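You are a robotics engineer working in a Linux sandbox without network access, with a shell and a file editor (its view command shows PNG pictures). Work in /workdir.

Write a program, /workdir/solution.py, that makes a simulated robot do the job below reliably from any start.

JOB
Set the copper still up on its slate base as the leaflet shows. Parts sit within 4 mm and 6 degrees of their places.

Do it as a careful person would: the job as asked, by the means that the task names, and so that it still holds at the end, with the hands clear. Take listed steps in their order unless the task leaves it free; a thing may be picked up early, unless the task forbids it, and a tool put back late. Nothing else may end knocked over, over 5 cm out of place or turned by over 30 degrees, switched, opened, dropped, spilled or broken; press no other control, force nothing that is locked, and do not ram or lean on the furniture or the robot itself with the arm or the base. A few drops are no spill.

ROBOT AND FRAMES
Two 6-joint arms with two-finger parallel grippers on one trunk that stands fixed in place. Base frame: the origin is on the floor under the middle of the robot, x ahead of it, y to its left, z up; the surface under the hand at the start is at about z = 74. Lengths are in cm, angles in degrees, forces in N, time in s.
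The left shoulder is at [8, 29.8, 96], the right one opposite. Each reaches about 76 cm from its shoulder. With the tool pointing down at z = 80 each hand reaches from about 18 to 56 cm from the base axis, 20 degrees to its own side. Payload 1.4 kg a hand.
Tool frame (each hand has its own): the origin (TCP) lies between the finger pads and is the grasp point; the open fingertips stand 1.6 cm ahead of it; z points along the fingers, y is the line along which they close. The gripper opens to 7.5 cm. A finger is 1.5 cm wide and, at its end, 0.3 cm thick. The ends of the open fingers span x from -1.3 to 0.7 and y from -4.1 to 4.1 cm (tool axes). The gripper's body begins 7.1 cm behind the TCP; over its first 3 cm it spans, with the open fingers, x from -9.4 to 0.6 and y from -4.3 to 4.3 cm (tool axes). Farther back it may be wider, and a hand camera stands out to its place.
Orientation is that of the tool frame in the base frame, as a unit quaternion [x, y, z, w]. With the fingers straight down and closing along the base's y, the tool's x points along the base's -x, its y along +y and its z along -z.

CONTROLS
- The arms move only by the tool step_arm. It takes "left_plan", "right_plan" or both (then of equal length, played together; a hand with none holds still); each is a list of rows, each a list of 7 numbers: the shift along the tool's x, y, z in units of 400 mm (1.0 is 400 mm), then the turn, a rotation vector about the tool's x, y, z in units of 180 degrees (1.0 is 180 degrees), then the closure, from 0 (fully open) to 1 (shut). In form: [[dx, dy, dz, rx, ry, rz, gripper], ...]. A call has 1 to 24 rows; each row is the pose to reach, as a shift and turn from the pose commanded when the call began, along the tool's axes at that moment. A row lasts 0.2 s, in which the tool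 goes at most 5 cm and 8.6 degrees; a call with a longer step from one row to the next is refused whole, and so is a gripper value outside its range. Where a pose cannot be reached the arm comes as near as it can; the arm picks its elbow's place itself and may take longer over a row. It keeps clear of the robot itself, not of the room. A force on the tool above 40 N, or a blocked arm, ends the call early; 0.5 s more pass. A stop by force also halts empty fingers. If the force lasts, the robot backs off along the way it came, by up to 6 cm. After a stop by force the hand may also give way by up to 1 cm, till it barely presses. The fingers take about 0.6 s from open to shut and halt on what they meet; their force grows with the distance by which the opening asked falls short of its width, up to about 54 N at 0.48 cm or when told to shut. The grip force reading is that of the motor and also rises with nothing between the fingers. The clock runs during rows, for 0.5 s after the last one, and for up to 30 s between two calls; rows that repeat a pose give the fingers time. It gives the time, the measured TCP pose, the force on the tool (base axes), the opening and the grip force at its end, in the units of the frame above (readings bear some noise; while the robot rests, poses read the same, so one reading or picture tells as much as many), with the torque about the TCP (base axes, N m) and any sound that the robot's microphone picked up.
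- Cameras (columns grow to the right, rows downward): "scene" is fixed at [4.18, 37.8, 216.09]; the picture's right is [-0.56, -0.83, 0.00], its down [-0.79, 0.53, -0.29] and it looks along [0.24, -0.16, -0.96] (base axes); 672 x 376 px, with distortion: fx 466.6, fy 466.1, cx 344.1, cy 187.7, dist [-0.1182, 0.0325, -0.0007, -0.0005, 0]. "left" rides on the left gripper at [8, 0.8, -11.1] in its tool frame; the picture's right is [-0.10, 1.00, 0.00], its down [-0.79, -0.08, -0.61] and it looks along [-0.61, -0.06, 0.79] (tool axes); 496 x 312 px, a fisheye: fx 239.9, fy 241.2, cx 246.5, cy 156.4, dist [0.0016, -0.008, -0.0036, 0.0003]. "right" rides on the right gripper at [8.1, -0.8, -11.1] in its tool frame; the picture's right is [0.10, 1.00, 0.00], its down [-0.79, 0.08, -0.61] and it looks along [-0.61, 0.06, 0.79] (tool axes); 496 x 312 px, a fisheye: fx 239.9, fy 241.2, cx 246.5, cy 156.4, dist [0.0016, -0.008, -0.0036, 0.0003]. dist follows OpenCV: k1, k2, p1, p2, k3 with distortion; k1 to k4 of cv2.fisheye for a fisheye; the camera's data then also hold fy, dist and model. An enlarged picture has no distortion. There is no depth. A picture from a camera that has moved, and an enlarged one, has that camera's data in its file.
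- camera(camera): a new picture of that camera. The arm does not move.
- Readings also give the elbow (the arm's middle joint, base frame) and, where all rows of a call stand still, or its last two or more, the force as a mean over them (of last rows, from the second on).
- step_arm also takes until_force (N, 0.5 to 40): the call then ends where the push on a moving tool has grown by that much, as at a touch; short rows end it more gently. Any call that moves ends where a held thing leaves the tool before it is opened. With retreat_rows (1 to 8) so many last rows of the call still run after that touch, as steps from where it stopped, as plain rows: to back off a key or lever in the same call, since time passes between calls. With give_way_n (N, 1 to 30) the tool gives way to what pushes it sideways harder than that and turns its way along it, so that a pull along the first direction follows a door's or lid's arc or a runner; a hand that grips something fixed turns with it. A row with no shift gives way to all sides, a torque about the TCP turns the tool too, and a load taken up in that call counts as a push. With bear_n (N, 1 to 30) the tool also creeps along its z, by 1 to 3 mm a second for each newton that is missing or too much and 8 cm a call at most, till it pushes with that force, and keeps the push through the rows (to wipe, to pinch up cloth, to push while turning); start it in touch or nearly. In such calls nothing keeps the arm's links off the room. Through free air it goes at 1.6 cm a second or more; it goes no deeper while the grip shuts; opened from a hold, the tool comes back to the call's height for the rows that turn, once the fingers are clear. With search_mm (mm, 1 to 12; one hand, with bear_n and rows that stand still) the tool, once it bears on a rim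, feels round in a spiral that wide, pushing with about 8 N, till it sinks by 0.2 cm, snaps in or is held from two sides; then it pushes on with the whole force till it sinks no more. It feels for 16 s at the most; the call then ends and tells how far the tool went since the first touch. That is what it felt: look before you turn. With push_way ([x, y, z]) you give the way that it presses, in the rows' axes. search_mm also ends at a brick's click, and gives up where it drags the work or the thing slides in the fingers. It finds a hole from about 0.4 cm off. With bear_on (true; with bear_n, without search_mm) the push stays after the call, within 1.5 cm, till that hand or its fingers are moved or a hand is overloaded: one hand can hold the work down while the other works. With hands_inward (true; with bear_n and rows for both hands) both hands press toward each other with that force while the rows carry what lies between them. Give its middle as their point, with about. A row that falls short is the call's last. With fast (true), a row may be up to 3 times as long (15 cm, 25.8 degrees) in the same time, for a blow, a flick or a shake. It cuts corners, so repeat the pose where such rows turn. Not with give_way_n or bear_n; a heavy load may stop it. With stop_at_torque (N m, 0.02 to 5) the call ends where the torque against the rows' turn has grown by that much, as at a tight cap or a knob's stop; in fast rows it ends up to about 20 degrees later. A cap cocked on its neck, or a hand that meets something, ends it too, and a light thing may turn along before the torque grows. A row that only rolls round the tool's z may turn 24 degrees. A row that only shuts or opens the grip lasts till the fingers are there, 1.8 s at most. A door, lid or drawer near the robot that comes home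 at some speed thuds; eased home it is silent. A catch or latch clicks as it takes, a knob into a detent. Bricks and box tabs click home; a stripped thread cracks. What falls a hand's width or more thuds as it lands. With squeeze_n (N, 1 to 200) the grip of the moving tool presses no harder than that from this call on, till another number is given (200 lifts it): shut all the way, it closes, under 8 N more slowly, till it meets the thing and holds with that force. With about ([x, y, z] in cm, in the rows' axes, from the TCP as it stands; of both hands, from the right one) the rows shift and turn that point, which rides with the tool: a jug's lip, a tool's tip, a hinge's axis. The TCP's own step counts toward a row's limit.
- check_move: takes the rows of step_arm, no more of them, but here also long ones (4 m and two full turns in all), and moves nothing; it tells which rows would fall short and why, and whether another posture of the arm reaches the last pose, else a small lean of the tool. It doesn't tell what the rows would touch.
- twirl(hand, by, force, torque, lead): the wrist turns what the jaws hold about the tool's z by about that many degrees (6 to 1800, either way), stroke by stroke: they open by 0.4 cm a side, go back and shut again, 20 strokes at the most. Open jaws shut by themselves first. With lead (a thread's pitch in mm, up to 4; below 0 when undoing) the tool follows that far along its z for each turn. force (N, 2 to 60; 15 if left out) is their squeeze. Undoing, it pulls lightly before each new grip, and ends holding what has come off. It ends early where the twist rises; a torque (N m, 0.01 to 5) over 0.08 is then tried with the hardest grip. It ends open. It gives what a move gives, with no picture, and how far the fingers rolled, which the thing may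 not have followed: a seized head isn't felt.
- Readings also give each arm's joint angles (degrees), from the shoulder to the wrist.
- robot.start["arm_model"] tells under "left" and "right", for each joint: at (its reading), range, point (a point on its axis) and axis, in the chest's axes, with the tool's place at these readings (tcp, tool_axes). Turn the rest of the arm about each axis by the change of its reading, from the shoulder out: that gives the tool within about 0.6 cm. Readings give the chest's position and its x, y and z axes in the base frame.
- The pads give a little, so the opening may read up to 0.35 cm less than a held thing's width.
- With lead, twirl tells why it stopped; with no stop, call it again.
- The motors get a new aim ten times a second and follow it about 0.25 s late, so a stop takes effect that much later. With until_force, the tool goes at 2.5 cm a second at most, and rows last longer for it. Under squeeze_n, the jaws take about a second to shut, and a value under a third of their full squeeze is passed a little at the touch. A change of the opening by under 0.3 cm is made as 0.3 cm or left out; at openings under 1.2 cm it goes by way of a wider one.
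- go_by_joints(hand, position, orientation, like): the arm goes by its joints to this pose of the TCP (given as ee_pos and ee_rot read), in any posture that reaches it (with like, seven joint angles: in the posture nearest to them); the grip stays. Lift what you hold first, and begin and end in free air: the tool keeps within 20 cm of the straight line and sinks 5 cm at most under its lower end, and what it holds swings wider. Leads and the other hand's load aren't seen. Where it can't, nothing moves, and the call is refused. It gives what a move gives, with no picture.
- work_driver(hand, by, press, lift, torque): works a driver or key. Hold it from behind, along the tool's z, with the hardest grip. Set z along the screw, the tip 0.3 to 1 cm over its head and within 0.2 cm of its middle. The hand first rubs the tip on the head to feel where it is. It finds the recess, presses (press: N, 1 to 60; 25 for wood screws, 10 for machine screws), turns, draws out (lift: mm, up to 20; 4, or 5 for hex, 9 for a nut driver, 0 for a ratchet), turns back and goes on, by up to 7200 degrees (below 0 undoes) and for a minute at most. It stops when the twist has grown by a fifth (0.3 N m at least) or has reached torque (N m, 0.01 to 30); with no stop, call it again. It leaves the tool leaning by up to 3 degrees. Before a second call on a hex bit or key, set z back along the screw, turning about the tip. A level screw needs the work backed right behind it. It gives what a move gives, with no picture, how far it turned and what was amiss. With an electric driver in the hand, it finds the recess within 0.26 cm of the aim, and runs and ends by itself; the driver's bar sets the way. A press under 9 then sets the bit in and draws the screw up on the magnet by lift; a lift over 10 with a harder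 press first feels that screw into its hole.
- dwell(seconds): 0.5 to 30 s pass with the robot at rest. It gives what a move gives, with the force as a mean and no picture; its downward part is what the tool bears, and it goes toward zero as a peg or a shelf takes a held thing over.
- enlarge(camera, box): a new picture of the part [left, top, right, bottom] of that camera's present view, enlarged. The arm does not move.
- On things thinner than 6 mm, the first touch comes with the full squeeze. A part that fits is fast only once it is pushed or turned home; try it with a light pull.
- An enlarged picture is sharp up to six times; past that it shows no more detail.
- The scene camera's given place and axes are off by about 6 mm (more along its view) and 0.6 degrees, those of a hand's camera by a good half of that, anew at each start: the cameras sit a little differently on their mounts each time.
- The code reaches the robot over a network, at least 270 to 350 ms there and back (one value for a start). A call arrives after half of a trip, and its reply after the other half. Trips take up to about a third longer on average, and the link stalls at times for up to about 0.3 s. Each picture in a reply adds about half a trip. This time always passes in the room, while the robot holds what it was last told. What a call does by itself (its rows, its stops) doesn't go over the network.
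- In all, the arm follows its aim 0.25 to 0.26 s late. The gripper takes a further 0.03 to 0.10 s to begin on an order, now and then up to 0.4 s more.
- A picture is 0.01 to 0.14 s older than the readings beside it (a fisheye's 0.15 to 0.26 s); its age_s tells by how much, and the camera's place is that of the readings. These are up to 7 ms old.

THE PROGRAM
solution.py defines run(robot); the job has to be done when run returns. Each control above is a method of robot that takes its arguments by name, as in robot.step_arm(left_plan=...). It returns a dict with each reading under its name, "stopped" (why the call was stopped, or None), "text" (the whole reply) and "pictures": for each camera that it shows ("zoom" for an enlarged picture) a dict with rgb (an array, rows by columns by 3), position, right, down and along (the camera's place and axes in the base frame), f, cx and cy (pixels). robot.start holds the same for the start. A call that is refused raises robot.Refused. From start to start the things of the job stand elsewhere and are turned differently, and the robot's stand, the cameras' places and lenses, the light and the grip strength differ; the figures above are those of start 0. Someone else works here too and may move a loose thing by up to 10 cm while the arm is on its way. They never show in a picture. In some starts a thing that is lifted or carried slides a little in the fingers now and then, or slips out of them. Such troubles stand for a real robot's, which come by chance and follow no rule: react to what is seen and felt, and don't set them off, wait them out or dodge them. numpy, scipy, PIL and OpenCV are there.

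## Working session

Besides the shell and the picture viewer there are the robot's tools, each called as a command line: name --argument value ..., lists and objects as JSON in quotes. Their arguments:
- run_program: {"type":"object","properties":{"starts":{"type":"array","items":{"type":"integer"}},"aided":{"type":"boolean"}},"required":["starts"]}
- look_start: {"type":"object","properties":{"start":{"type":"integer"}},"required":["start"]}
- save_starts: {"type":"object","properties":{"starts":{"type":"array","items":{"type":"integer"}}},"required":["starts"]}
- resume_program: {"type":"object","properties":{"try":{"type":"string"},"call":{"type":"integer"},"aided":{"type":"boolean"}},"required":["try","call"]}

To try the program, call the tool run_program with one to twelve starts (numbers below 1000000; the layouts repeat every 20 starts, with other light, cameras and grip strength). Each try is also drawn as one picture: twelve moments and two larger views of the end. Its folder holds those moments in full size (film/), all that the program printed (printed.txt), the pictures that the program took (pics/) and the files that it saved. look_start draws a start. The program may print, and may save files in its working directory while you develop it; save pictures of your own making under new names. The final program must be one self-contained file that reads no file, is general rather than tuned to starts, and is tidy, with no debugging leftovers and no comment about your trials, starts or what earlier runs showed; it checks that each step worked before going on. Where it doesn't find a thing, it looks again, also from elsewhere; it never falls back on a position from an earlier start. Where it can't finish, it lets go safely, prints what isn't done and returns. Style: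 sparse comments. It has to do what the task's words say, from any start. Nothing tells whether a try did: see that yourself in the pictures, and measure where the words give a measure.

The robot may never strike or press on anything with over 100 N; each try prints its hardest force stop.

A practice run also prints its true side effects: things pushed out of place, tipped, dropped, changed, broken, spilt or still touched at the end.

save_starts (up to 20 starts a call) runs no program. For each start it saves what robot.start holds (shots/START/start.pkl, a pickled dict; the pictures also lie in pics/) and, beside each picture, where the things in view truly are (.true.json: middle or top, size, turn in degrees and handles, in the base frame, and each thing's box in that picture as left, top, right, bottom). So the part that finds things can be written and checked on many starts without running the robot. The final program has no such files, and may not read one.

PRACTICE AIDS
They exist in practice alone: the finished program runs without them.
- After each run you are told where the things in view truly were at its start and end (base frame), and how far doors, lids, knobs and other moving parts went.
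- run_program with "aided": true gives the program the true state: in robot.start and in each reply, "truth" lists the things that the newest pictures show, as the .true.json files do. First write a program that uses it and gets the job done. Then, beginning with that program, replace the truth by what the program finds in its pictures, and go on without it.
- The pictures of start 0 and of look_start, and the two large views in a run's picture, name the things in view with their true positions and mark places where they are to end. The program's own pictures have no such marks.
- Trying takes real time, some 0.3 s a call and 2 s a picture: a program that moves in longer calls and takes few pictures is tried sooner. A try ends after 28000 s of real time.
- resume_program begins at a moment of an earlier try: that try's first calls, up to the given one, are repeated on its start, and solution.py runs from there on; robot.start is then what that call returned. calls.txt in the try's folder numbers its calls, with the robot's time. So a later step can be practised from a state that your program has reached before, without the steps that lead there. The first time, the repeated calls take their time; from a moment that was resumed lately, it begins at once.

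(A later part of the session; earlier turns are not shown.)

```bash
cd /workdir; cat src/b_solids.py src/c_match.py
```

```text
from a_kin import *  # dev


# ---------------------------------------------------------------- solids
# outline() lists points on the edges seen from an eye, each as place, tangent and outward direction.
# hits() tells which of the rays from P to P + D pass through the solid.

def spread(lengths, step):
    """Even samples along several stretches: the index of each sample's stretch, and its fraction of it."""
    n = (np.asarray(lengths) / step + 0.6).astype(int)
    k = np.repeat(np.arange(len(n)), n)
    return k, (np.arange(len(k)) - (np.cumsum(n) - n)[k] + 0.5) / n[k]


class Lathe:
    """Turned about z; the closed profile of radii and heights runs anticlockwise."""

    def __init__(self, *profile, at=(0, 0, 0)):
        self.at = np.array(at, float)
        self.p = np.reshape(profile, (-1, 2)).astype(float)
        self.d = np.roll(self.p, -1, 0) - self.p
        self.n = unit(self.d[:, ::-1] * [1, -1])
        self.n[np.abs(self.n[:, 0]) < 1e-4, 0] = 1e-4
        self.c = (self.n * self.p).sum(1)
        a = np.arange(16)[:, None] * np.pi / 8
        r, z = self.p.T
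        self.corners = np.stack([r * np.cos(a), r * np.sin(a), z + 0 * a], -1).reshape(-1, 3) + self.at

    def outline(self, eye, step):
        eye = eye - self.at
        rho = max(np.hypot(*eye[:2]), 1e-6)
        k, t = spread(2 * np.pi * self.p[:, 0], step)
        a, p, m, n = 2 * np.pi * t, self.p[k], self.n[k - 1], self.n[k]
        sight = np.column_stack([rho * np.cos(a), eye[2] + 0 * a]) - p
        front = 1 * ((m * sight).sum(1) > 0) + ((n * sight).sum(1) > 0)
        keep = np.where(front == 1, m[:, 0] * n[:, 1] > m[:, 1] * n[:, 0], (front == 2) & ((m * n).sum(1) < 0.8))
        circles = np.column_stack([a, p, 0 * p, unit(m + n), 1 + 0 * a])[keep]
        cos = (self.c - self.n[:, 1] * eye[2]) / (self.n[:, 0] * rho)
        k, t = spread(norm(self.d, axis=1) * (np.abs(cos) < 1) * (self.n[:, 0] > 0), step)
        sides = np.column_stack([np.arccos(cos[k].clip(-1, 1)), self.p[k] + t[:, None] * self.d[k], unit(self.d[k]), self.n[k], 0 * t])
        a, r, z, tr, tz, nr, nz, level = np.vstack([circles, sides, sides * ([-1] + 7 * [1])]).T
        a = a + np.arctan2(eye[1], eye[0])
        c, s = np.cos(a), np.sin(a)
        return np.column_stack([np.column_stack([r * c, r * s, z]) + self.at,
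                                tr * c - level * s, tr * s + level * c, tz, nr * c, nr * s, nz])

    def hits(self, P, D):
        P = P - self.at
        nr, nz = self.n[:, :1], self.n[:, 1:]
        e, g = self.c[:, None] - nz * P[:, 2], nz * D[:, 2]
        pp, pd, dd = (P[:, :2] ** 2).sum(1), (P[:, :2] * D[:, :2]).sum(1), (D[:, :2] ** 2).sum(1)
        A, B, C = nr ** 2 * dd - g * g + 1e-14, nr ** 2 * pd + e * g, nr ** 2 * pp - e * e
        disc = B * B - A * C
        t = (-B + np.sqrt(np.maximum(disc, 0)) * np.array([1, -1])[:, None, None]) / A
        r = np.sqrt(np.maximum(pp + t * (2 * pd + t * dd), 0)) - self.p[:, :1]
        z = P[:, 2] + t * D[:, 2] - self.p[:, 1:]
        s = r * self.d[:, :1] + z * self.d[:, 1:]
        ok = (disc > 0) & (t > 0) & (t < 1) & (s >= 0) & (s <= (self.d ** 2).sum(1)[:, None])
        return (ok & (np.abs(r * nr + z * nz) < 0.01)).any((0, 1))


class Hull:
    """The convex solid around some corners."""

    def __init__(self, corners):
        self.corners = np.array(corners, float)
        hull = ConvexHull(self.corners)
        normals = hull.equations[:, :3]
        self.planes = np.unique(hull.equations.round(6), axis=0)
        self.a, self.b, self.m, self.n = np.swapaxes(
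            [(*self.corners[np.delete(hull.simplices[i], k)], normals[i], normals[j])
             for i, near in enumerate(hull.neighbors) for k, j in enumerate(near)
             if i < j and normals[i] @ normals[j] < 0.999], 0, 1)

    def outline(self, eye, step):
        front = 1 * ((self.m * (eye - self.a)).sum(1) > 0) + ((self.n * (eye - self.a)).sum(1) > 0)
        keep = (front == 1) | ((front == 2) & ((self.m * self.n).sum(1) < 0.8))
        d = self.b - self.a
        k, t = spread(norm(d, axis=1) * keep, step)
        return np.hstack([self.a[k] + t[:, None] * d[k], unit(d)[k], unit(self.m + self.n)[k]])

    def hits(self, P, D):
        rate = D @ self.planes[:, :3].T + 1e-12
        t = -(P @ self.planes[:, :3].T + self.planes[:, 3]) / rate
        return np.where(rate < 0, t, 0).max(1).clip(0) < np.where(rate > 0, t, 1).min(1).clip(None, 1)


class Tube:
    """A round tube along a polyline."""

    def __init__(self, points, radius):
        p = np.array(points, float).reshape(-1, 3)
        self.a, self.d, self.r = p[:-1], np.diff(p, axis=0), radius
        self.s = np.r_[0, np.cumsum(norm(self.d, axis=1))]
        self.corners = (p[:, None] + radius * np.vstack([np.eye(3), -np.eye(3)])).reshape(-1, 3)

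    def outline(self, eye, step):
        s = spread(self.s[-1:], step)[1] * self.s[-1]
        k = np.searchsorted(self.s, s) - 1
        T = unit(self.d[k])
        P = self.a[k] + T * (s - self.s[k])[:, None]
        out = unit(np.cross(T, eye - P))
        return np.vstack([np.hstack([P + self.r * o, T, o]) for o in (out, -out)])

    def hits(self, P, D):
        dd, aa, ad = (D * D).sum(1)[:, None], (self.d ** 2).sum(1), D @ self.d.T
        wd = (P * D).sum(1)[:, None] - D @ self.a.T
        wa = P @ self.d.T - (self.a * self.d).sum(1)
        ww = (P * P).sum(1)[:, None] - 2 * P @ self.a.T + (self.a ** 2).sum(1)
        s = ((wa * dd - wd * ad) / (aa * dd - ad * ad + 1e-9)).clip(0, 1)
        t = ((s * ad - wd) / dd).clip(0, 1)
        return (ww + t * t * dd + s * s * aa + 2 * (t * wd - s * wa - s * t * ad) < self.r ** 2).any(1)


def box(x, y, z, yaw=0.0):
    return Hull(apply(turn(2, rad(yaw)), [[a, b, c] for a in x for b in y for c in z]))


class Shape:
    """Some solids that move as one."""

    def __init__(self, *solids):
        self.solids = solids
        self.corners = np.vstack([s.corners for s in solids])
        self.low, self.high = self.corners.min(0), self.corners.max(0)
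        self.middle = (self.low + self.high) / 2
        self.radius = norm(self.corners - self.middle, axis=1).max()

    def hides(self, points, eye):
        D = eye - points
        t = (((self.middle - points) * D).sum(1) / (D * D).sum(1)).clip(0, 1)
        hidden = norm(points + t[:, None] * D - self.middle, axis=1) < self.radius
        if hidden.any():
            hidden[hidden] = np.any([s.hits(points[hidden], D[hidden]) for s in self.solids], 0)
        return hidden

    def outline(self, eye, step):
        rows = np.vstack([s.outline(eye, step) for s in self.solids])
        return rows[~self.hides(rows[:, :3] + 0.03 * rows[:, 6:], eye)]
from b_solids import *  # dev


# ---------------------------------------------------------------- matching shapes to pictures
# Poses here are in the camera's axes; blockers are (shape, pose) pairs that may stand in front.

OPPONENT = np.array([[0.33, 0.6, 0.3], [0.33, -0.6, 0.3], [0.33, 0.0, -0.6]], np.float32)


def sample(image, at):
    at = np.asarray(at, np.float32)
    return cv2.remap(image, at.reshape(len(at), -1, 2), None, cv2.INTER_LINEAR).reshape(at.shape[:-1] + image.shape[2:])


def doubled(n):
    return np.column_stack([n[:, 0] ** 2 - n[:, 1] ** 2, 2 * n[:, 0] * n[:, 1]])


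class Match:
    """A fitted pose, with how much of the outline the picture bears out and the normal equations there."""

    def __init__(self, T, score=0.0, count=0, H=None, b=None):
        self.T, self.score, self.count, self.H, self.b = T, score, count, H, b


class Picture:
    def __init__(self, shot):
        self.rgb = shot["rgb"].astype(np.float32)
        self.f, self.centre = shot["f"], np.array([shot["cx"], shot["cy"]])
        self.size = np.array(self.rgb.shape[1::-1])
        self.levels = {}

    def edges(self, level):
        """The squared gradient with its angle doubled, and the value that counts as a faint edge."""
        if level not in self.levels:
            tone = self.rgb @ OPPONENT
            for _ in range(level):
                tone = cv2.pyrDown(tone)
            tone = cv2.GaussianBlur(tone, (0, 0), 0.6 if level else 0.9)
            gx, gy = (cv2.Scharr(tone, cv2.CV_32F, *d, scale=1 / 32) for d in ((1, 0), (0, 1)))
            field = np.dstack([(gx * gx - gy * gy).sum(2), 2 * (gx * gy).sum(2)])
            self.levels[level] = field, np.clip(8 * np.median(norm(field[::3, ::3], axis=2)), 2 + 2 * level, 12)
        return self.levels[level]

    def project(self, X):
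        return X[..., :2] / np.maximum(X[..., 2:], 0.1) * self.f + self.centre

    def shows(self, X, blockers, border=3):
        u = self.project(X)
        ok = ((u > border) & (u < self.size - 1 - border)).all(1) & (X[:, 2] > 1)
        for shape, T in blockers:
            back = inv(T)
            ok[ok] = ~shape.hides(apply(back, X[ok]), back[:3, 3])
        return ok

    def scale(self, shape, T):
        return self.f / max(apply(T, shape.middle)[2], 5)

    def contour(self, shape, T, blockers, step):
        """The visible outline: pixels, their normals, and how a twist moves them along these."""
        rows = shape.outline(inv(T)[:3, 3], step / self.scale(shape, T))
        X, t = apply(T, rows[:, :3]), rows[:, 3:6] @ T[:3, :3].T
        ok = self.shows(X + 0.03 * rows[:, 6:] @ T[:3, :3].T, blockers)
        X, t = X[ok], t[ok]
        n = unit(t[:, :2] * X[:, 2:] - X[:, :2] * t[:, 2:])[:, ::-1] * [1, -1]
        g = np.column_stack([n, -(n * X[:, :2]).sum(1) / X[:, 2]]) * self.f / X[:, 2:]
        return self.project(X), n, np.hstack([np.cross(X - T[:3, 3], g), g])

    def crossings(self, u, n, reach, level):
        """Offsets and strengths of the clearest edges along each normal."""
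        field, faint = self.edges(level)
        s = np.arange(-int(reach / 2 ** level) - 2, int(reach / 2 ** level) + 3)
        at = u[:, None] / 2 ** level + s[:, None] * n[:, None]
        along = 1.5 * n[:, None, ::-1] * [1, -1]
        m = sum(sample(field, at + k * along) for k in (-1, 0, 1)) / 3
        m = np.sqrt(np.maximum((m * doubled(n)[:, None]).sum(2), 0))
        a, b, c = m[:, :-2], m[:, 1:-1], m[:, 2:]
        strength = ((b >= a) & (b > c)) * b * b / (b * b + faint)
        offset = (s[1:-1] + np.clip(0.5 * (a - c) / (a - 2 * b + c - 1e-6), -1, 1)) * 2 ** level
        best = np.argsort(-strength, 1)[:, :6]
        return np.take_along_axis(offset, best, 1), np.take_along_axis(strength, best, 1)

    def slide(self, u, n, spread_px, level, count):
        """The shifts at which an outline lies best on the picture's edges."""
        field, faint = self.edges(level)
        u, reach = u / 2 ** level, int(min(3 * spread_px, self.size[0]) / 2 ** level) + 2
        low = np.floor(u.min(0)).astype(int)
        w, h = np.ceil(u.max(0)).astype(int) - low + 1
        template = np.zeros((h, w, 2), np.float32)
        np.add.at(template, tuple((np.round(u).astype(int) - low).T[::-1]), doubled(n) / len(u))
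        crop = cv2.warpAffine(field, np.column_stack([np.eye(2), reach - low]), (int(w + 2 * reach), int(h + 2 * reach)))
        crop = cv2.GaussianBlur(crop / (norm(crop, axis=2, keepdims=True) + 3 * faint).astype(np.float32), (0, 0), 0.8)
        d = np.mgrid[-reach:reach + 1, -reach:reach + 1][::-1].transpose(1, 2, 0) * 2 ** level
        score = cv2.matchTemplate(crop, template, cv2.TM_CCORR) - 0.008 * ((d / spread_px) ** 2).sum(2)
        peaks = (score >= cv2.dilate(score, np.ones((5, 5)))) & (score >= score.max() - 0.25 * abs(score.max()))
        return d[peaks][np.argsort(-score[peaks])[:count]]

    def polish(self, shape, T, guess, stiffness, blockers, step, widths, level, starts):
        """Draws the outline onto the edges within ever narrower widths, from several starting twists."""
        u, n, J = self.contour(shape, T, blockers, step)
        if len(u) < 12:
            return Match(T)
        offset, strength = self.crossings(u, n, 2.5 * widths[0] + np.abs(J @ starts.T).max(), level)
        off, x = gap(guess, T), starts.copy()
        worth = min(1, 40 / len(u))
        for width in widths:
            r = offset - (x @ J.T)[..., None]
            k = strength * np.exp(-0.5 * (r / width) ** 2)
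            total = k.sum(2)
            w = total / (total + 0.15) * worth / width ** 2
            H = np.einsum("hn,ni,nj->hij", w, J, J, optimize=True)
            b = (w * (k * offset).sum(2) / (total + 1e-9)) @ J
            x = np.linalg.solve(H + stiffness, (b - stiffness @ off)[..., None])[..., 0]
        r = offset - (x @ J.T)[..., None]
        score = (strength * np.exp(-0.5 * (r / (1.3 * width)) ** 2)).max(2).mean(1)
        best = np.argmax(score - 0.004 * (((x + off) @ stiffness) * (x + off)).sum(1))
        return Match(nudge(T, x[best]), score[best], len(u) * step, H[best], b[best] - H[best] @ x[best])

    def fit(self, shape, guess, cov, blockers=(), tries=2):
        scale = self.scale(shape, guess)
        size = scale * shape.radius
        step = np.clip(min(size, 250) / 22, 2.5, 8)
        u, n, J = self.contour(shape, guess, blockers, step)
        if len(u) < 12:
            return Match(guess)
        stiffness = np.linalg.inv(cov + 1e-8 * np.eye(6))
        doubt = np.sqrt(np.percentile(((J @ cov) * J).sum(1), 90))
        level = int(np.clip(np.log2(max(min(size / 22, doubt), 1)), 0, 3))
        middle = apply(guess, shape.middle)
        shifts = self.slide(u, n, doubt, level, tries) if doubt > 2 else [(0, 0)]
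        ray = np.r_[0, 0, 0, unit(middle)]
        depths = np.linspace(-1, 1, 5)[:, None] * ray * min(1.5 * np.sqrt(ray @ cov @ ray), 0.1 * norm(middle))
        fine = np.hypot(0.6, 0.012 * scale)
        coarse = max(np.clip(doubt, 0, size / 25), 1.3 * fine)
        found = []
        for du, dv in shifts:
            m = Match(nudge(guess, [0, 0, 0, du / scale, dv / scale, 0]))
            for widths, lev, starts in ((np.geomspace(coarse, max(coarse / 2.5, fine), 7), max(level - 1, 0), depths),
                                        (np.geomspace(max(coarse / 2.5, 1.5 * fine), fine, 6), 0, np.zeros((1, 6)))):
                m = self.polish(shape, m.T, guess, stiffness, blockers, step, widths, lev, starts)
            found.append(m)
        return max(found, key=lambda m: m.score - 0.004 * gap(guess, m.T) @ stiffness @ gap(guess, m.T))
```

```bash
cd /workdir; cat src/d_parts.py src/e_belief.py
```

```text
from c_match import *  # dev


# ---------------------------------------------------------------- the kit
# Each part's origin is the middle of its foot.

def knob(z):
    return Lathe(0, z - 2.4, .25, z - 2.4, .25, z - 1.2, .55, z - 1.2, .65, z - 1.1, .65, z - .1, .55, z, 0, z)


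def tripod(h):
    return Shape(Lathe(2.7, 0, 2.95, 0, 2.95, .8, 2.58, .8, 2.58, .12),
                 Lathe(2.33, h - .9, 2.95, h - .9, 2.95, h, 2.48, h, 2.33, h - .15),
                 *[box((2.62, 2.92), (-.42, .42), (.8, h - .9), yaw + 30) for yaw in (0, 120, 240)])


def ring(r, x):
    return Lathe(r, 1.7, 2.48, 1.7, 2.48, 2.3, 2.33, 2.5, r + .18, 2.5, r, 2.3, at=(x, 0, 0))


def helix():
    t = np.linspace(0, 1, 70)
    a = 2 * np.pi * 4.6 * t
    return Tube(np.column_stack([2.02 * np.cos(a), 2.02 * np.sin(a), 2.6 + 4 * t]), 0.33)


SHAPES = {
    "base": Shape(box((-13, 13), (-6, 6), (0, 1.7)), ring(1.9, -6.5), ring(1.7, 6.5)),
    "rest": Shape(box((-8.5, 8.5), (-2.2, 2.2), (0, 1.4)), box((-7.7, -5.3), (-1.2, 1.2), (1.4, 4.7))),
    "block": Shape(box((-9.5, 9.5), (-2.8, 2.8), (0, 2))),
    "burner": Shape(Lathe(0, 0, 1.65, 0, 1.8, .15, 1.8, 2.05, 1.62, 2.35, .5, 2.6, .5, 3.12, .33, 3.12, .33, 3.6, 0, 3.6)),
    "bottle": Shape(Lathe(0, 0, 1.5, 0, 1.6, .1, 1.6, 3.5, 1.4, 4.1, .85, 4.5, .85, 5.5, .68, 5.5, .56, 5.35, .56, 4.25, 0, 4.25)),
    "funnel": Shape(Lathe(0, 0, .35, 0, .48, .15, .48, 1, .9, 1, .9, 1.35, 1.85, 2.5, 1.85, 3.3, 1.72, 3.3, 1.72, 2.52, 0, .6)),
    "low tripod": tripod(5.4),
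    "tall tripod": tripod(9.8),
    "pot": Shape(Lathe(0, 0, 2.05, 0, 2.22, .7, 3.05, .7, 3.95, 1.45, 4.3, 2.55, 4.3, 2.95, 3.98, 4.05, 2.8, 5.2,
                       2.8, 6.4, 2.86, 6.4, 2.86, 6.6, 2.62, 6.6, 2.62, 5.2, 2.25, 5.2, 2.25, 1, 0, 1)),
    "bucket": Shape(Lathe(0, 0, 2.05, 0, 2.22, .7, 2.79, .7, 2.79, 6.8, 2.86, 6.8, 2.86, 7, 2.62, 7, 2.62, .9, 0, .9)),
    "steam plate": Shape(Lathe(0, 0, 2.4, 0, 2.45, .05, 2.45, .2, 0, .2), knob(2.7)),
    "coil": Shape(Lathe(0, 0, .15, 0, .3, .3, .3, 1.8, 1.2, 1.8, 1.2, 2, 0, 2), helix(),
                  Lathe(0, 6.9, .35, 6.9, .85, 7.8, .85, 9.8, .7, 9.8, .55, 9.6, .55, 8.6, 0, 8.6)),
    "column": Shape(Lathe(2.15, 0, 2.35, 0, 2.5, .8, 2.79, .8, 2.79, 5.6, 2.86, 5.6, 2.86, 5.8, 2.62, 5.8, 2.62, 2, 2.15, 2)),
    "basket": Shape(Lathe(0, 0, 2.35, 0, 2.45, .1, 2.45, 2.1, 2.33, 2.1, 2.33, 1.8, 0, 1.8), knob(4.5)),
    "dome": Shape(Lathe(0, 0, 2.35, 0, 2.5, .8, 2.8, .8, 2.95, 1.75, 2.9, 2.25, 2.61, 3.07, 1.86, 3.86, 1.15, 4.3,
                        .8, 4.55, .8, 5.8, .68, 5.8, .52, 5.55, .52, 4.6, 0, 4.6)),
    "pipe": Shape(Lathe(0, 3.3, .45, 3.3, .45, 4.3, .85, 4.3, .85, 4.7, .75, 4.7, .75, 7.2, .45, 7.2, .33, 7.05, .33, 6, 0, 6, at=(-6.5, 0, 0)),
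                  Tube([-6, 0, 6.2, -3, 0, 6.3, 3.5, 0, 4.6, 5.8, 0, 3.4, 6.5, 0, 2.2, 6.5, 0, 1.4], 0.5),
                  Lathe(0, 0, .45, 0, .45, 1, .8, 1, .8, 1.4, 0, 1.4, at=(6.5, 0, 0))),
    "thermometer": Shape(Lathe(0, 0, .1, 0, .25, .3, .25, 1.2, 1.5, 1.2, 1.6, 1.3, 1.6, 2.55, 1.43, 2.7, 0, 2.7)),
}


# ---------------------------------------------------------------- the hand, in the tool's axes

TIP = 1.1


@lru_cache(maxsize=None)
def fingers(width, grow=0.0):
    def blade(side, *rows):
        return Hull([[x + grow * np.sign(x), side * (width / 2 + y), TIP - s + grow]
                     for s, x, thick in rows for y in (-grow, thick + grow)])
    kink = (2, .65, .62), (2, -2, .62)
    return [blade(side, *rows, *kink) for side in (1, -1)
            for rows in ([(0, .55, .28), (0, -.35, .28), (.15, .65, .3), (.15, -.5, .3)],
                         [(5, -4.8, 1.6), (7.4, -4.8, 2.3), (7.4, .65, 2.3)])]


@lru_cache(maxsize=None)
def hand_shape(width):
    return Shape(*fingers(width, 0.1), box((-9.4, .8), (-width / 2 - 2.6, width / 2 + 2.6), (-9.5, TIP - 7)),
                 box((-7.4, -1.4), (-3, 3), (-19, -9.5)))


@lru_cache(maxsize=None)
def hand_points(side, width):
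    """Points all over the hand's edges, its camera included."""
    lens = apply(shift([8.75, 0.8 * side, -12.05]) @ turn(1, rad(-37.6)), box(*[(-1.15, 1.15)] * 3).corners)
    points = [lens, np.linspace([-1, 0, -12], [7, 0, -12], 5)]
    for solid in [*fingers(width), *hand_shape(width).solids[4:]]:
        k, t = spread(norm(solid.b - solid.a, axis=1), 2.2)
        points += [solid.corners, solid.a[k] + t[:, None] * (solid.b - solid.a)[k]]
    points = np.vstack(points)
    return points[np.unique((points / 0.7).round(), axis=0, return_index=True)[1]]
from d_parts import *  # dev


# ---------------------------------------------------------------- what is known, and how well
# One Kalman filter holds the errors of both arms and the poses of all things.

def carry(origin, to):
    """Turns a twist about one point into the same motion about another."""
    x, y, z = to - origin
    M = np.eye(6)
    M[3:, :3] = [[0, z, -y], [-z, 0, x], [y, -x, 0]]
    return M


def both(T):
    return np.kron(np.eye(2), T[:3, :3])


def doubt(tilt, yaw, level, height):
    return np.array([rad(tilt), rad(tilt), rad(yaw), level, level, height])


class Belief:
    def __init__(self):
        self.P, self.members = np.zeros((0, 0)), []

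    def add(self, member, sigma):
        self.members.append(member)
        self.P = np.pad(self.P, (0, len(sigma))) + np.diag(np.r_[np.zeros(len(self.P)), sigma] ** 2)
        return np.arange(len(self.P) - len(sigma), len(self.P))

    def loosen(self, slots, sigma, keep=1.0):
        self.P[slots] *= keep
        self.P[:, slots] *= keep
        self.P[slots, slots] += np.square(sigma)

    def rows(self, slots, J):
        full = np.zeros((6, len(self.P)))
        full[:, slots] = J
        return full

    def correct(self, predict, match, floor):
        """predict() gives a pose and its derivative by the state; match is the evidence on that pose."""
        total = np.zeros(len(self.P))
        for _ in range(2):
            T, J = predict()
            PJ = self.P @ J.T
            gain = PJ @ np.linalg.inv(np.eye(6) + match.H @ (J @ PJ + floor))
            step = gain @ (match.b + match.H @ (gap(T, match.T) + J @ total)) - total
            total += step
            for member in self.members:
                member.absorb(step[member.slots])
        self.P -= gain @ match.H @ PJ.T
        self.P = (self.P + self.P.T) / 2


class Thing:
    """Its pose T is in the room's axes, or in the tool's while an arm holds it."""

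    def __init__(self, belief, name, shape):
        self.belief, self.name, self.shape = belief, name, shape
        self.T, self.holder, self.known = np.eye(4), None, False
        self.slots = belief.add(self, np.zeros(6))

    def absorb(self, twist):
        self.T = nudge(self.T, twist)

    def put(self, T, sigma, holder=None):
        self.T, self.holder, self.known = T, holder, True
        self.belief.loosen(self.slots, sigma, keep=0)

    @property
    def world(self):
        return self.holder.tool() @ self.T if self.holder else self.T

    @property
    def middle(self):
        return apply(self.world, self.shape.middle)

    def frame(self):
        if not self.holder:
            return self.T, self.belief.rows(self.slots, np.eye(6))
        tool, J = self.holder.frame(self.holder.tool)
        T = tool @ self.T
        return T, carry(tool[:3, 3], T[:3, 3]) @ J + self.belief.rows(self.slots, both(tool))


def relative(frame, other):
    """The other frame seen from the first, with its derivative by the state."""
    (A, JA), (B, JB) = frame, other
    return inv(A) @ B, both(A).T @ (JB - carry(A[:3, 3], B[:3, 3]) @ JA)


# ---------------------------------------------------------------- arms

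PLAY = rad([0.2, 0.2, 0.2, 0.2, 0.25, 0.25])
ERRORS = np.r_[PLAY, rad([1.5, 3, 3, 3, 3, 3]),     # play and zero offset of each joint
               rad([1, 1, 1]), 0.5, 0.5, 0.5,       # the hand's twist in the arm's plane
               0.6, 0.6, 0.6, rad([1, 1]),          # the shoulder's place, sag with reach
               rad([0.4, 0.4, 0.4]), 0.3, 0.3, 0.3]  # the camera on its mount
FRICTION = rad([0.3, 1.1, -1.0, 0.7, 0.6, 0.6])
OPEN = 7.5


class Stopped(Exception):
    """A step could not be carried through."""


def camera_pose(shot):
    return pose(Rotation.from_matrix(np.transpose([shot["right"], shot["down"], shot["along"]])).as_matrix(), shot["position"])


class Arm:
    def __init__(self, robot, belief, name):
        self.robot, self.belief, self.name, self.side = robot, belief, name, SIDE[name]
        self.e = np.zeros(len(ERRORS))
        self.slots = belief.add(self, ERRORS)
        self.read(robot.start)
        self.command, self.droop = self.reading, np.zeros(6)
        self.closure, self.squeeze, self.load = 0.0, 25.0, None
        self.lens = robot.start["pictures"][name]
        self.mount = inv(self.reading) @ camera_pose(self.lens)

    def read(self, reply):
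        self.reading = pose(Rotation.from_quat(reply[self.name + "_ee_rot"]).as_matrix(), reply[self.name + "_ee_pos"])
        self.q = ik(self.side, self.reading)[0]
        self.width = float(np.clip(reply[self.name + "_width"], 0, OPEN))

    def absorb(self, change):
        self.e = self.e + change

    def offsets(self, q, e):
        sag = np.stack([np.sin(q[..., 1]) - 0.5, np.sin(q[..., 1] + q[..., 2]) - 0.8], -1) * e[..., 21:23]
        return e[..., :6] + e[..., 6:12] + sag @ np.eye(6)[1:3]

    def twist(self, q, e):
        R = turn(2, q[..., 0])[..., :3, :3]
        return np.concatenate([(R @ e[..., 12:15, None])[..., 0], (R @ e[..., 15:18, None])[..., 0] + e[..., 18:21]], -1)

    def tool(self, q=None, e=None):
        """Where the tool truly is at these joint readings."""
        q, e = self.q if q is None else q, self.e if e is None else e
        return nudge(fk(self.side, q + self.offsets(q, e)), self.twist(q, e))

    def camera(self, q=None, e=None):
        return self.tool(q, e) @ nudge(self.mount, (self.e if e is None else e)[..., 23:])

    def frame(self, of):
        T = of()
        return T, self.belief.rows(self.slots, gap(T, of(e=self.e + 1e-4 * np.eye(len(self.e)))).T / 1e-4)

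    def solve(self, T):
        """The joint readings at which the tool is truly at T, and the room (degrees) left to the nearest limit."""
        q = ik(self.side, T)[0]
        q, stretch = ik(self.side, nudge(T, -self.twist(q - self.offsets(q, self.e), self.e)))
        q = q - self.offsets(q - self.offsets(q, self.e), self.e)
        room = np.degrees(np.minimum(q - Q_LO - rad([0, 0, 12, 0, 0, 0]), Q_HI - q).min(-1))
        return q, np.minimum(room, (stretch - 0.25) * 8)

    def play(self, Q, **options):
        """Sends the arm through these joint readings, one to a row."""
        before = self.q
        poses = fk(self.side, np.asarray(Q) + self.droop)
        for chunk in np.array_split(poses, -(-len(poses) // 24)):
            step = gap(np.eye(4), inv(self.command) @ chunk)
            rows = np.column_stack([step[:, 3:] / 40, step[:, :3] / np.pi, np.full(len(step), self.closure)])
            reply = self.robot.step_arm(**{self.name + "_plan": rows.tolist()}, squeeze_n=self.squeeze, **options)
            self.read(reply)
            self.command = chunk[-1]
            if reply["stopped"]:
                self.command, self.droop = self.reading, np.zeros(6)
                break
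        keep = 0.95 * np.exp(-np.abs(self.q - before).max() / rad(15))
        self.belief.loosen(self.slots[:6], PLAY * np.sqrt(1 - keep ** 2), keep)
        self.e[:6] *= keep
        if reply["stopped"]:
            raise Stopped(reply["stopped"])

    @property
    def aimed(self):
        return ik(self.side, self.command)[0] - self.droop

    def rows_to(self, start, goal, pace):
        steps = np.abs(gap(*(fk(self.side, np.linspace(start, goal, 21))[k:k + 20] for k in (0, 1))))
        n = int(30 * max(norm(steps[:, 3:], axis=1).max() / 4.6, norm(steps[:, :3], axis=1).max() / rad(8)) / pace) + 1
        t = np.arange(1, n + 1) / n
        return start + np.outer(t - 0.5 * np.sin(2 * np.pi * t) / (2 * np.pi), goal - start)

    @staticmethod
    def shaken(Q, lead):
        """The rows with a fading shake from the given row on, which frees the joints from their friction."""
        Q = np.vstack([Q, np.tile(Q[-1], (max(7, lead + 9 - len(Q)), 1))])
        k = np.arange(len(Q))
        return Q + np.outer((k >= lead) * np.where(k // 2 % 2, 1, -1) * np.minimum(1, k[::-1] / 5.6), FRICTION)

    def follow(self, path, settle=False):
        path = [self.aimed, *path]
        Q = np.vstack([self.rows_to(a, b, 0.7 if self.load else 1) for a, b in zip(path, path[1:])])
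        self.play(self.shaken(Q, len(Q)) if settle else np.vstack([Q, Q[-1:]]))

    def glide(self, goal, speed=0.35):
        """Moves the tool along a straight line and lets it settle there."""
        start = self.tool(self.aimed)
        twist = gap(start, goal)
        n = int(max(norm(twist[3:]) / speed, norm(twist[:3]) / rad(3))) + 1
        Q, room = self.solve(nudge(start, np.outer(np.arange(1, n + 1) / n, twist)))
        if room[-1] < -1.5:
            raise Stopped("out of reach")
        self.play(self.shaken(Q, 0))
        self.droop = self.droop + 0.5 * (Q[-1] - self.q).clip(-rad(0.5), rad(0.5))

    def grip(self, width, squeeze=25.0):
        self.closure, self.squeeze = float(np.clip(1 - width / OPEN, 0, 1)), squeeze
        self.play([self.aimed] * 2)

    def enlarge(self, points):
        """A picture of the part of the camera's view that holds these points."""
        X = apply(inv(self.camera()), points)
        u = unit(X[:, :2]) * np.arctan2(norm(X[:, :2], axis=1), X[:, 2])[:, None] * self.lens["f"]
        u = u + [self.lens["cx"], self.lens["cy"]]
        size = np.array(self.lens["rgb"].shape[1::-1])
        low = np.clip(u.min(0), 0, size - 60)
        high = np.clip(u.max(0), low + 60, size)
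        shot = self.robot.enlarge(camera=self.name, box=[int(v) for v in (*low, *high)])["pictures"]["zoom"]
        self.q = ik(self.side, camera_pose(shot) @ inv(self.mount))[0]
        return Picture(shot)
```

```bash
cd /workdir; cat src/f_room.py src/g_see.py; cat dev/e6.py dev/names.py dev/fake.py
```

```text
from e_belief import *  # dev


# ---------------------------------------------------------------- keeping clear

CELL, CORNER, CELLS = 0.5, np.array([0.0, -90.0]), (220, 360)
MARGINS = ((0.5, 0.3), (1.2, 0.8), (2.5, 2.5))
HIT = 100.0
BALL = np.array([[0, 0, -1], [.8, 0, -.6], [-.8, 0, -.6], [0, .8, -.6], [0, -.8, -.6]])


def cell(points):
    i = ((points[..., :2] - CORNER) / CELL + 0.5).astype(int)
    return i[..., 0].clip(0, CELLS[0] - 1), i[..., 1].clip(0, CELLS[1] - 1)


def disc(radius):
    return cv2.getStructuringElement(cv2.MORPH_ELLIPSE, (2 * round(radius / CELL) + 1,) * 2)


def arm_points(arm, q):
    joints = links(arm.side, q + arm.offsets(q, arm.e))[0]
    along = [joints[1] + t * (joints[2] - joints[1]) for t in np.linspace(0, 1, 6)] + [joints[3]]
    return (np.stack(along, -2)[..., None, :] + 4.5 * BALL).reshape(q.shape[:-1] + (-1, 3))


class Room:
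    """How high things stand over each spot of the table, widened by three margins."""

    def __init__(self, ground, clouds):
        tops = np.zeros(CELLS, np.float32)
        for cloud in sorted(clouds, key=lambda c: c[:, 2].max()):
            corners = cv2.convexHull(((cloud[:, 1::-1] - CORNER[::-1]) / CELL * 16).astype(np.int32))
            cv2.fillConvexPoly(tops, corners, float(cloud[:, 2].max()), cv2.LINE_8, 4)
        self.tops = np.maximum(tops, ground)
        self.maps = [cv2.dilate(self.tops, disc(aside)) + above for aside, above in MARGINS]

    def crowding(self, points):
        """0 where a set of points is well clear, a little where it is near, HIT or more where it touches."""
        i, j = cell(points)
        depth = [(m[i, j] - points[..., 2]).max(-1).clip(0) for m in self.maps]
        return (depth[0] > 0) * (HIT + depth[0]) + 3 * depth[1].clip(0, 1) + 0.4 * depth[2].clip(0, 2.5)

    def arm_crowding(self, arm, q, points):
        held = apply(arm.tool(q), points)
        x, y, z = np.moveaxis(held, -1, 0)
        trunk = (((x < 17) & (z < 97)) | (np.hypot(x - 6, y - 30 * arm.side) < 11)).any(-1)
        return self.crowding(np.concatenate([held, arm_points(arm, q)], -2)) + HIT * trunk

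    def route(self, arm, goal, points, rng):
        """Joint waypoints from where the arm is to the goal; detours lead upward."""
        start = arm.aimed
        ends = self.arm_crowding(arm, np.array([start, goal]), points)

        def cost(path):
            total = 0.0
            for k, (a, b) in enumerate(zip(path, path[1:])):
                length = np.abs(b - a) @ [45, 35, 30, 15, 12, 6]
                t = np.linspace(0, 1, int(length / 1.5) + 3)[1:-1]
                crowd = self.arm_crowding(arm, a + np.outer(t, b - a), points)
                if k == 0 and ends[0] >= HIT:
                    crowd[(t * length < 5) & (crowd <= ends[0] + 0.3)] = 5
                total += crowd.sum() + 0.06 * length + 0.3
            return total

        def raised(q):
            up, bend, pitch = rng.uniform([0, -.4, -.15], [.7, .7, .3]) * rng.uniform(0.15, 1)
            return (q + [rng.normal(0, 0.05), -up, bend, up - bend - pitch, 0, 0]).clip(Q_LO + rad(16), Q_HI - rad(2))

        best = [start, goal]
        least = cost(best)
        enough = 0.06 * np.abs(goal - start) @ [45, 35, 30, 15, 12, 6] + 2 + 1.5 * ends.clip(0, 5).sum()
        for k in range(150):
            if least < enough or (k >= 40 and least < HIT):
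                break
            path = [start, *[raised(start + t * (goal - start)) for t in
                             ([rng.uniform()] if k % 3 == 0 else [rng.uniform(0, .25), rng.uniform(.75, 1)])], goal]
            least, best = min((least, best), (cost(path), path), key=lambda c: c[0])
        if least >= HIT:
            raise Stopped("no clear way")
        return best[1:]
from f_room import *  # dev


def ball(centre, radius):
    return centre + radius * unit([[x, y, z] for x in (-1, 0, 1) for y in (-1, 0, 1) for z in (-1, 0, 1)])


class Bench:
    """The arms, the things on the table, and looking at them."""

    def __init__(self, robot):
        self.belief, self.rng = Belief(), np.random.default_rng(0)
        self.arms = [Arm(robot, self.belief, name) for name in SIDE]
        self.things = {name: Thing(self.belief, name, shape) for name, shape in SHAPES.items()}
        self.ground = np.full(CELLS, TABLE, np.float32)

    def other(self, arm):
        return self.arms[arm is self.arms[0]]

    def room(self, arm=None, without=()):
        clouds = [apply(t.world, s.corners) for t in self.things.values()
                  if t.known and t.holder is not (arm or self) and t not in without for s in t.shape.solids]
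        if arm:
            other = self.other(arm)
            clouds.append(apply(other.tool(), hand_points(other.side, OPEN)))
        return Room(self.ground, clouds)

    def body(self, arm):
        points = hand_points(arm.side, round(arm.width * 2) / 2)
        return np.vstack([points, apply(arm.load.T, arm.load.shape.corners[::3])]) if arm.load else points

    def travel(self, arm, q, settle=False):
        arm.follow(self.room(arm).route(arm, q, self.body(arm), self.rng), settle)

    def vantage(self, arm, target, distance, elevation, bearing=None, floor=0):
        """The cost and joints of a pose from which the camera sees the target past the fingers."""
        n = 700
        azimuth = np.arctan2(target[1] - 30 * arm.side, target[0] - 6)
        heading = azimuth + rad(self.rng.uniform(-95, 95, n))
        steep, off = np.clip(elevation + self.rng.normal(0, 10, n), 2, 88), self.rng.uniform(8, 22, n)
        far = distance * np.exp(self.rng.normal(0.05, 0.2, n))
        T = aim(heading, rad(52.4 + off - steep))
        sight = np.column_stack([np.cos(heading), np.sin(heading), 0 * heading]) * np.cos(rad(steep))[:, None] - np.outer(np.sin(rad(steep)), UP)
        T[:, :3, 3] = target - far[:, None] * sight - T[:, :3, :3] @ arm.mount[:3, 3]
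        q, room = arm.solve(T)
        cost = np.abs(steep - elevation) / 8 + 6 * np.abs(np.log(far / distance)) + np.abs(q - arm.q).max(1)
        if bearing is not None:
            cost += 3 * (1 - np.cos(heading - bearing))
        ok = np.flatnonzero((room > 3) & (T[:, 2, 3] > floor))
        ok = ok[np.argsort(cost[ok])[:80]]
        if not len(ok):
            return np.inf, None
        room = self.room(arm)
        line = target - np.linspace(5.5, far[ok], 20).T[..., None] * sight[ok, None]
        cost = cost[ok] + 2 * room.arm_crowding(arm, q[ok], self.body(arm)) + 3 * (room.tops[cell(line)] > line[..., 2]).any(1)
        return cost.min(), q[ok[cost.argmin()]]

    def blockers(self, arm, but=None):
        back = inv(arm.camera())
        found = [(t.shape, back @ t.world) for t in self.things.values() if t.known and t is not but]
        return found + [(hand_shape(round(a.width, 1)), back @ a.tool()) for a in self.arms]

    def fit(self, arm, picture, thing, extra=None):
        """The thing's best match near where it is believed to be."""
        T, J = relative(arm.frame(arm.camera), thing.frame())
        cov = J @ self.belief.P @ J.T + self.floor(thing, T)
        if extra is not None:
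            R = both(inv(arm.camera()))
            cov = cov + R @ np.diag(np.square(extra)) @ R.T
        return picture.fit(thing.shape, T, cov, self.blockers(arm, thing))

    @staticmethod
    def floor(thing, T):
        """The errors of a match that more edge points don't remove."""
        middle = apply(T, thing.shape.middle)
        M = carry(middle, T[:3, 3])
        cov = np.diag([rad(0.3)] * 3 + [0.015] * 3) ** 2
        cov[3:, 3:] += np.outer(middle, middle) * (0.001 + 0.008 / thing.shape.radius) ** 2
        return M @ cov @ M.T

    def accept(self, arm, thing, match):
        self.belief.correct(lambda: relative(arm.frame(arm.camera), thing.frame()), match, self.floor(thing, match.T))
from names import *  # dev
import pickle
def run(robot):
    b=Bench(robot); log=[]; enl=robot.enlarge; last={}
    def enlarge(**k):
        r=enl(**k); last.update(shot=r['pictures']['zoom'],truth=r.get('truth')); return r
    class R:
        start=robot.start
        step_arm=staticmethod(robot.step_arm)
    R.enlarge=staticmethod(enlarge)
    for a in b.arms: a.robot=R
    def know(tr):
        for n,T in truth_poses(tr).items():
            t=b.things[n]
            if not t.known or norm(t.T[:3,3]-T[:3,3])>.5: t.put(T,doubt(.1,.5,.03,.02))
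    know(robot.start['truth'])
    x=np.arange(CELLS[0])[:,None]*CELL; y=np.arange(CELLS[1])*CELL-90
    b.ground[:]=TABLE+np.clip((x-66)*3,0,40)
    def snap(a,pts,tag,names):
        pic=a.enlarge(pts); know(last['truth']); sc=[]
        for n in names:
            t=b.things[n]
            if not t.known: continue
            m=b.fit(a,pic,t); sc.append((n,round(m.score,2)))
            if m.score>.4 and m.count>150: b.accept(a,t,m)
        log.append(dict(arm=a.name,tag=tag,shot=last['shot'],q=a.q,width=a.width,mount=a.mount,cam=a.camera(),tool=a.tool(),truth={n:t.T for n,t in b.things.items() if t.known},sc=sc))
    try:
      for a in b.arms: b.travel(a,a.solve(shift([30,45*a.side,104])@aim(.5*a.side,.3))[0])
      for a in b.arms:
        home=a.aimed
        for w in (2,7.5):
            a.grip(w,200); a.play([a.aimed]*3); snap(a,apply(a.tool(),[[0,s*(w/2+1.5),z] for s in(1,-1) for z in (2.5,-4)]),('fingers',w),[])
        mine=[t for t in b.things.values() if t.known and t.name!='rest' and (t.name=='base' or (t.T[1,3]>5)==(a.side>0))]
        mine.sort(key=lambda t:(t.name!='base',t.T[1,3]))
        for d,el in ((1.5,60),(1,45),(1,10)):
          for t in mine:
            if t.name not in('base','pipe','coil') and (d>1 or b.rng.uniform()<.1): continue
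            for rep in range(2 if t.name in('base','pipe','coil') else 1):
                c,q=b.vantage(a,t.middle,d*(14+1.2*t.shape.radius),el+b.rng.uniform(-5,5)*(el>10)*3,b.rng.uniform(-1.5,1.5))
                if c>50: continue
                try: b.travel(a,q)
                except Stopped as e: print(t.name,e); continue
                snap(a,ball(t.middle,t.shape.radius*(1 if t.name!='pipe' else 1.15)+.6+3*(d>1)),(t.name,el),[t.name]*(t.name not in ('pipe','coil','block')))
        b.travel(a,home)
    finally: pickle.dump(log,open('log.pkl','wb'))
import sys; sys.path.insert(0,'/workdir/src')  # dev
from g_see import *  # dev
NAMES={'slate base':'base','pipe rest':'rest','parts block':'block','spirit burner':'burner','blue bottle':'bottle','bottle funnel':'funnel','low tripod':'low tripod','tall tripod':'tall tripod','copper pot':'pot','cooling bucket':'bucket','steam plate':'steam plate','cooling coil':'coil','copper column':'column','lavender basket':'basket','copper dome':'dome','swan-neck pipe':'pipe','dial thermometer':'thermometer'}
def truth_poses(tr):
    out={}
    for t in tr:
        if t['name'] in NAMES and t['tilt']<3: out[NAMES[t['name']]]=shift([*t['centre'][:2],t['foot_top_z'][0]])@turn(2,rad(t['yaw']))
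    if 'pipe' in out and 'rest' not in out: out['rest']=shift([0,0,-.4])@out['pipe']
    if 'rest' in out and 'pipe' not in out: out['pipe']=shift([0,0,.4])@out['rest']
    return out
# kinematic stand-in for the robot: no pictures
from names import *
import pickle
class Fake:
    Refused=ValueError
    def __init__(s,k):
        s.start=pickle.load(open(f'/workdir/shots/{k}/start.pkl','rb')); s.r={k:v for k,v in s.start.items() if k!='pictures'}; s.t=0; s.n=0; s.np=0
        s.T={h:pose(Rotation.from_quat(s.r[h+'_ee_rot']).as_matrix(),s.r[h+'_ee_pos']) for h in SIDE}
        s.mount={h:inv(s.T[h])@camera_pose(s.start['pictures'][h]) for h in SIDE}
        import json,glob
        tr={}
        for f in glob.glob(f'/workdir/shots/{k}/pics/*.true.json'):
            j=json.load(open(f)); j=j if isinstance(j,list) else j['things']
            for t in j: tr[t['name']]=t
        s.start['truth']=list(tr.values())
    def step_arm(s,**k):
        for h in SIDE:
            if h+'_plan' not in k: continue
            rows=np.array(k[h+'_plan']); assert 1<=len(rows)<=24
            P=nudge(np.eye(4),np.hstack([rows[:,3:6]*np.pi,rows[:,:3]*40])); d=gap(np.concatenate([[np.eye(4)],P[:-1]]),P)
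            assert norm(d[:,3:],axis=1).max()<5 and norm(d[:,:3],axis=1).max()<rad(8.6),d
            q,sl=ik(SIDE[h],s.T[h]@P); assert (sl>0).all() and (q>Q_LO-.01).all() and (q<Q_HI+.01).all(),(np.degrees(q),sl)
            s.T[h]=s.T[h]@P[-1]; s.r[h+'_ee_pos']=s.T[h][:3,3]; s.r[h+'_ee_rot']=Rotation.from_matrix(s.T[h][:3,:3]).as_quat(); s.r[h+'_width']=7.5*(1-rows[-1,6]); s.t+=.2*len(rows)+.8; s.n+=1
        return dict(s.r,stopped=None)
    def enlarge(s,camera,box):
        C=s.T[camera]@s.mount[camera]; s.np+=1
        return dict(pictures=dict(zoom=dict(rgb=np.zeros((496,496,3),'u1'),position=C[:3,3],right=C[:3,0],down=C[:3,1],along=C[:3,2],f=400,cx=248,cy=248)),truth=s.start['truth'])
```

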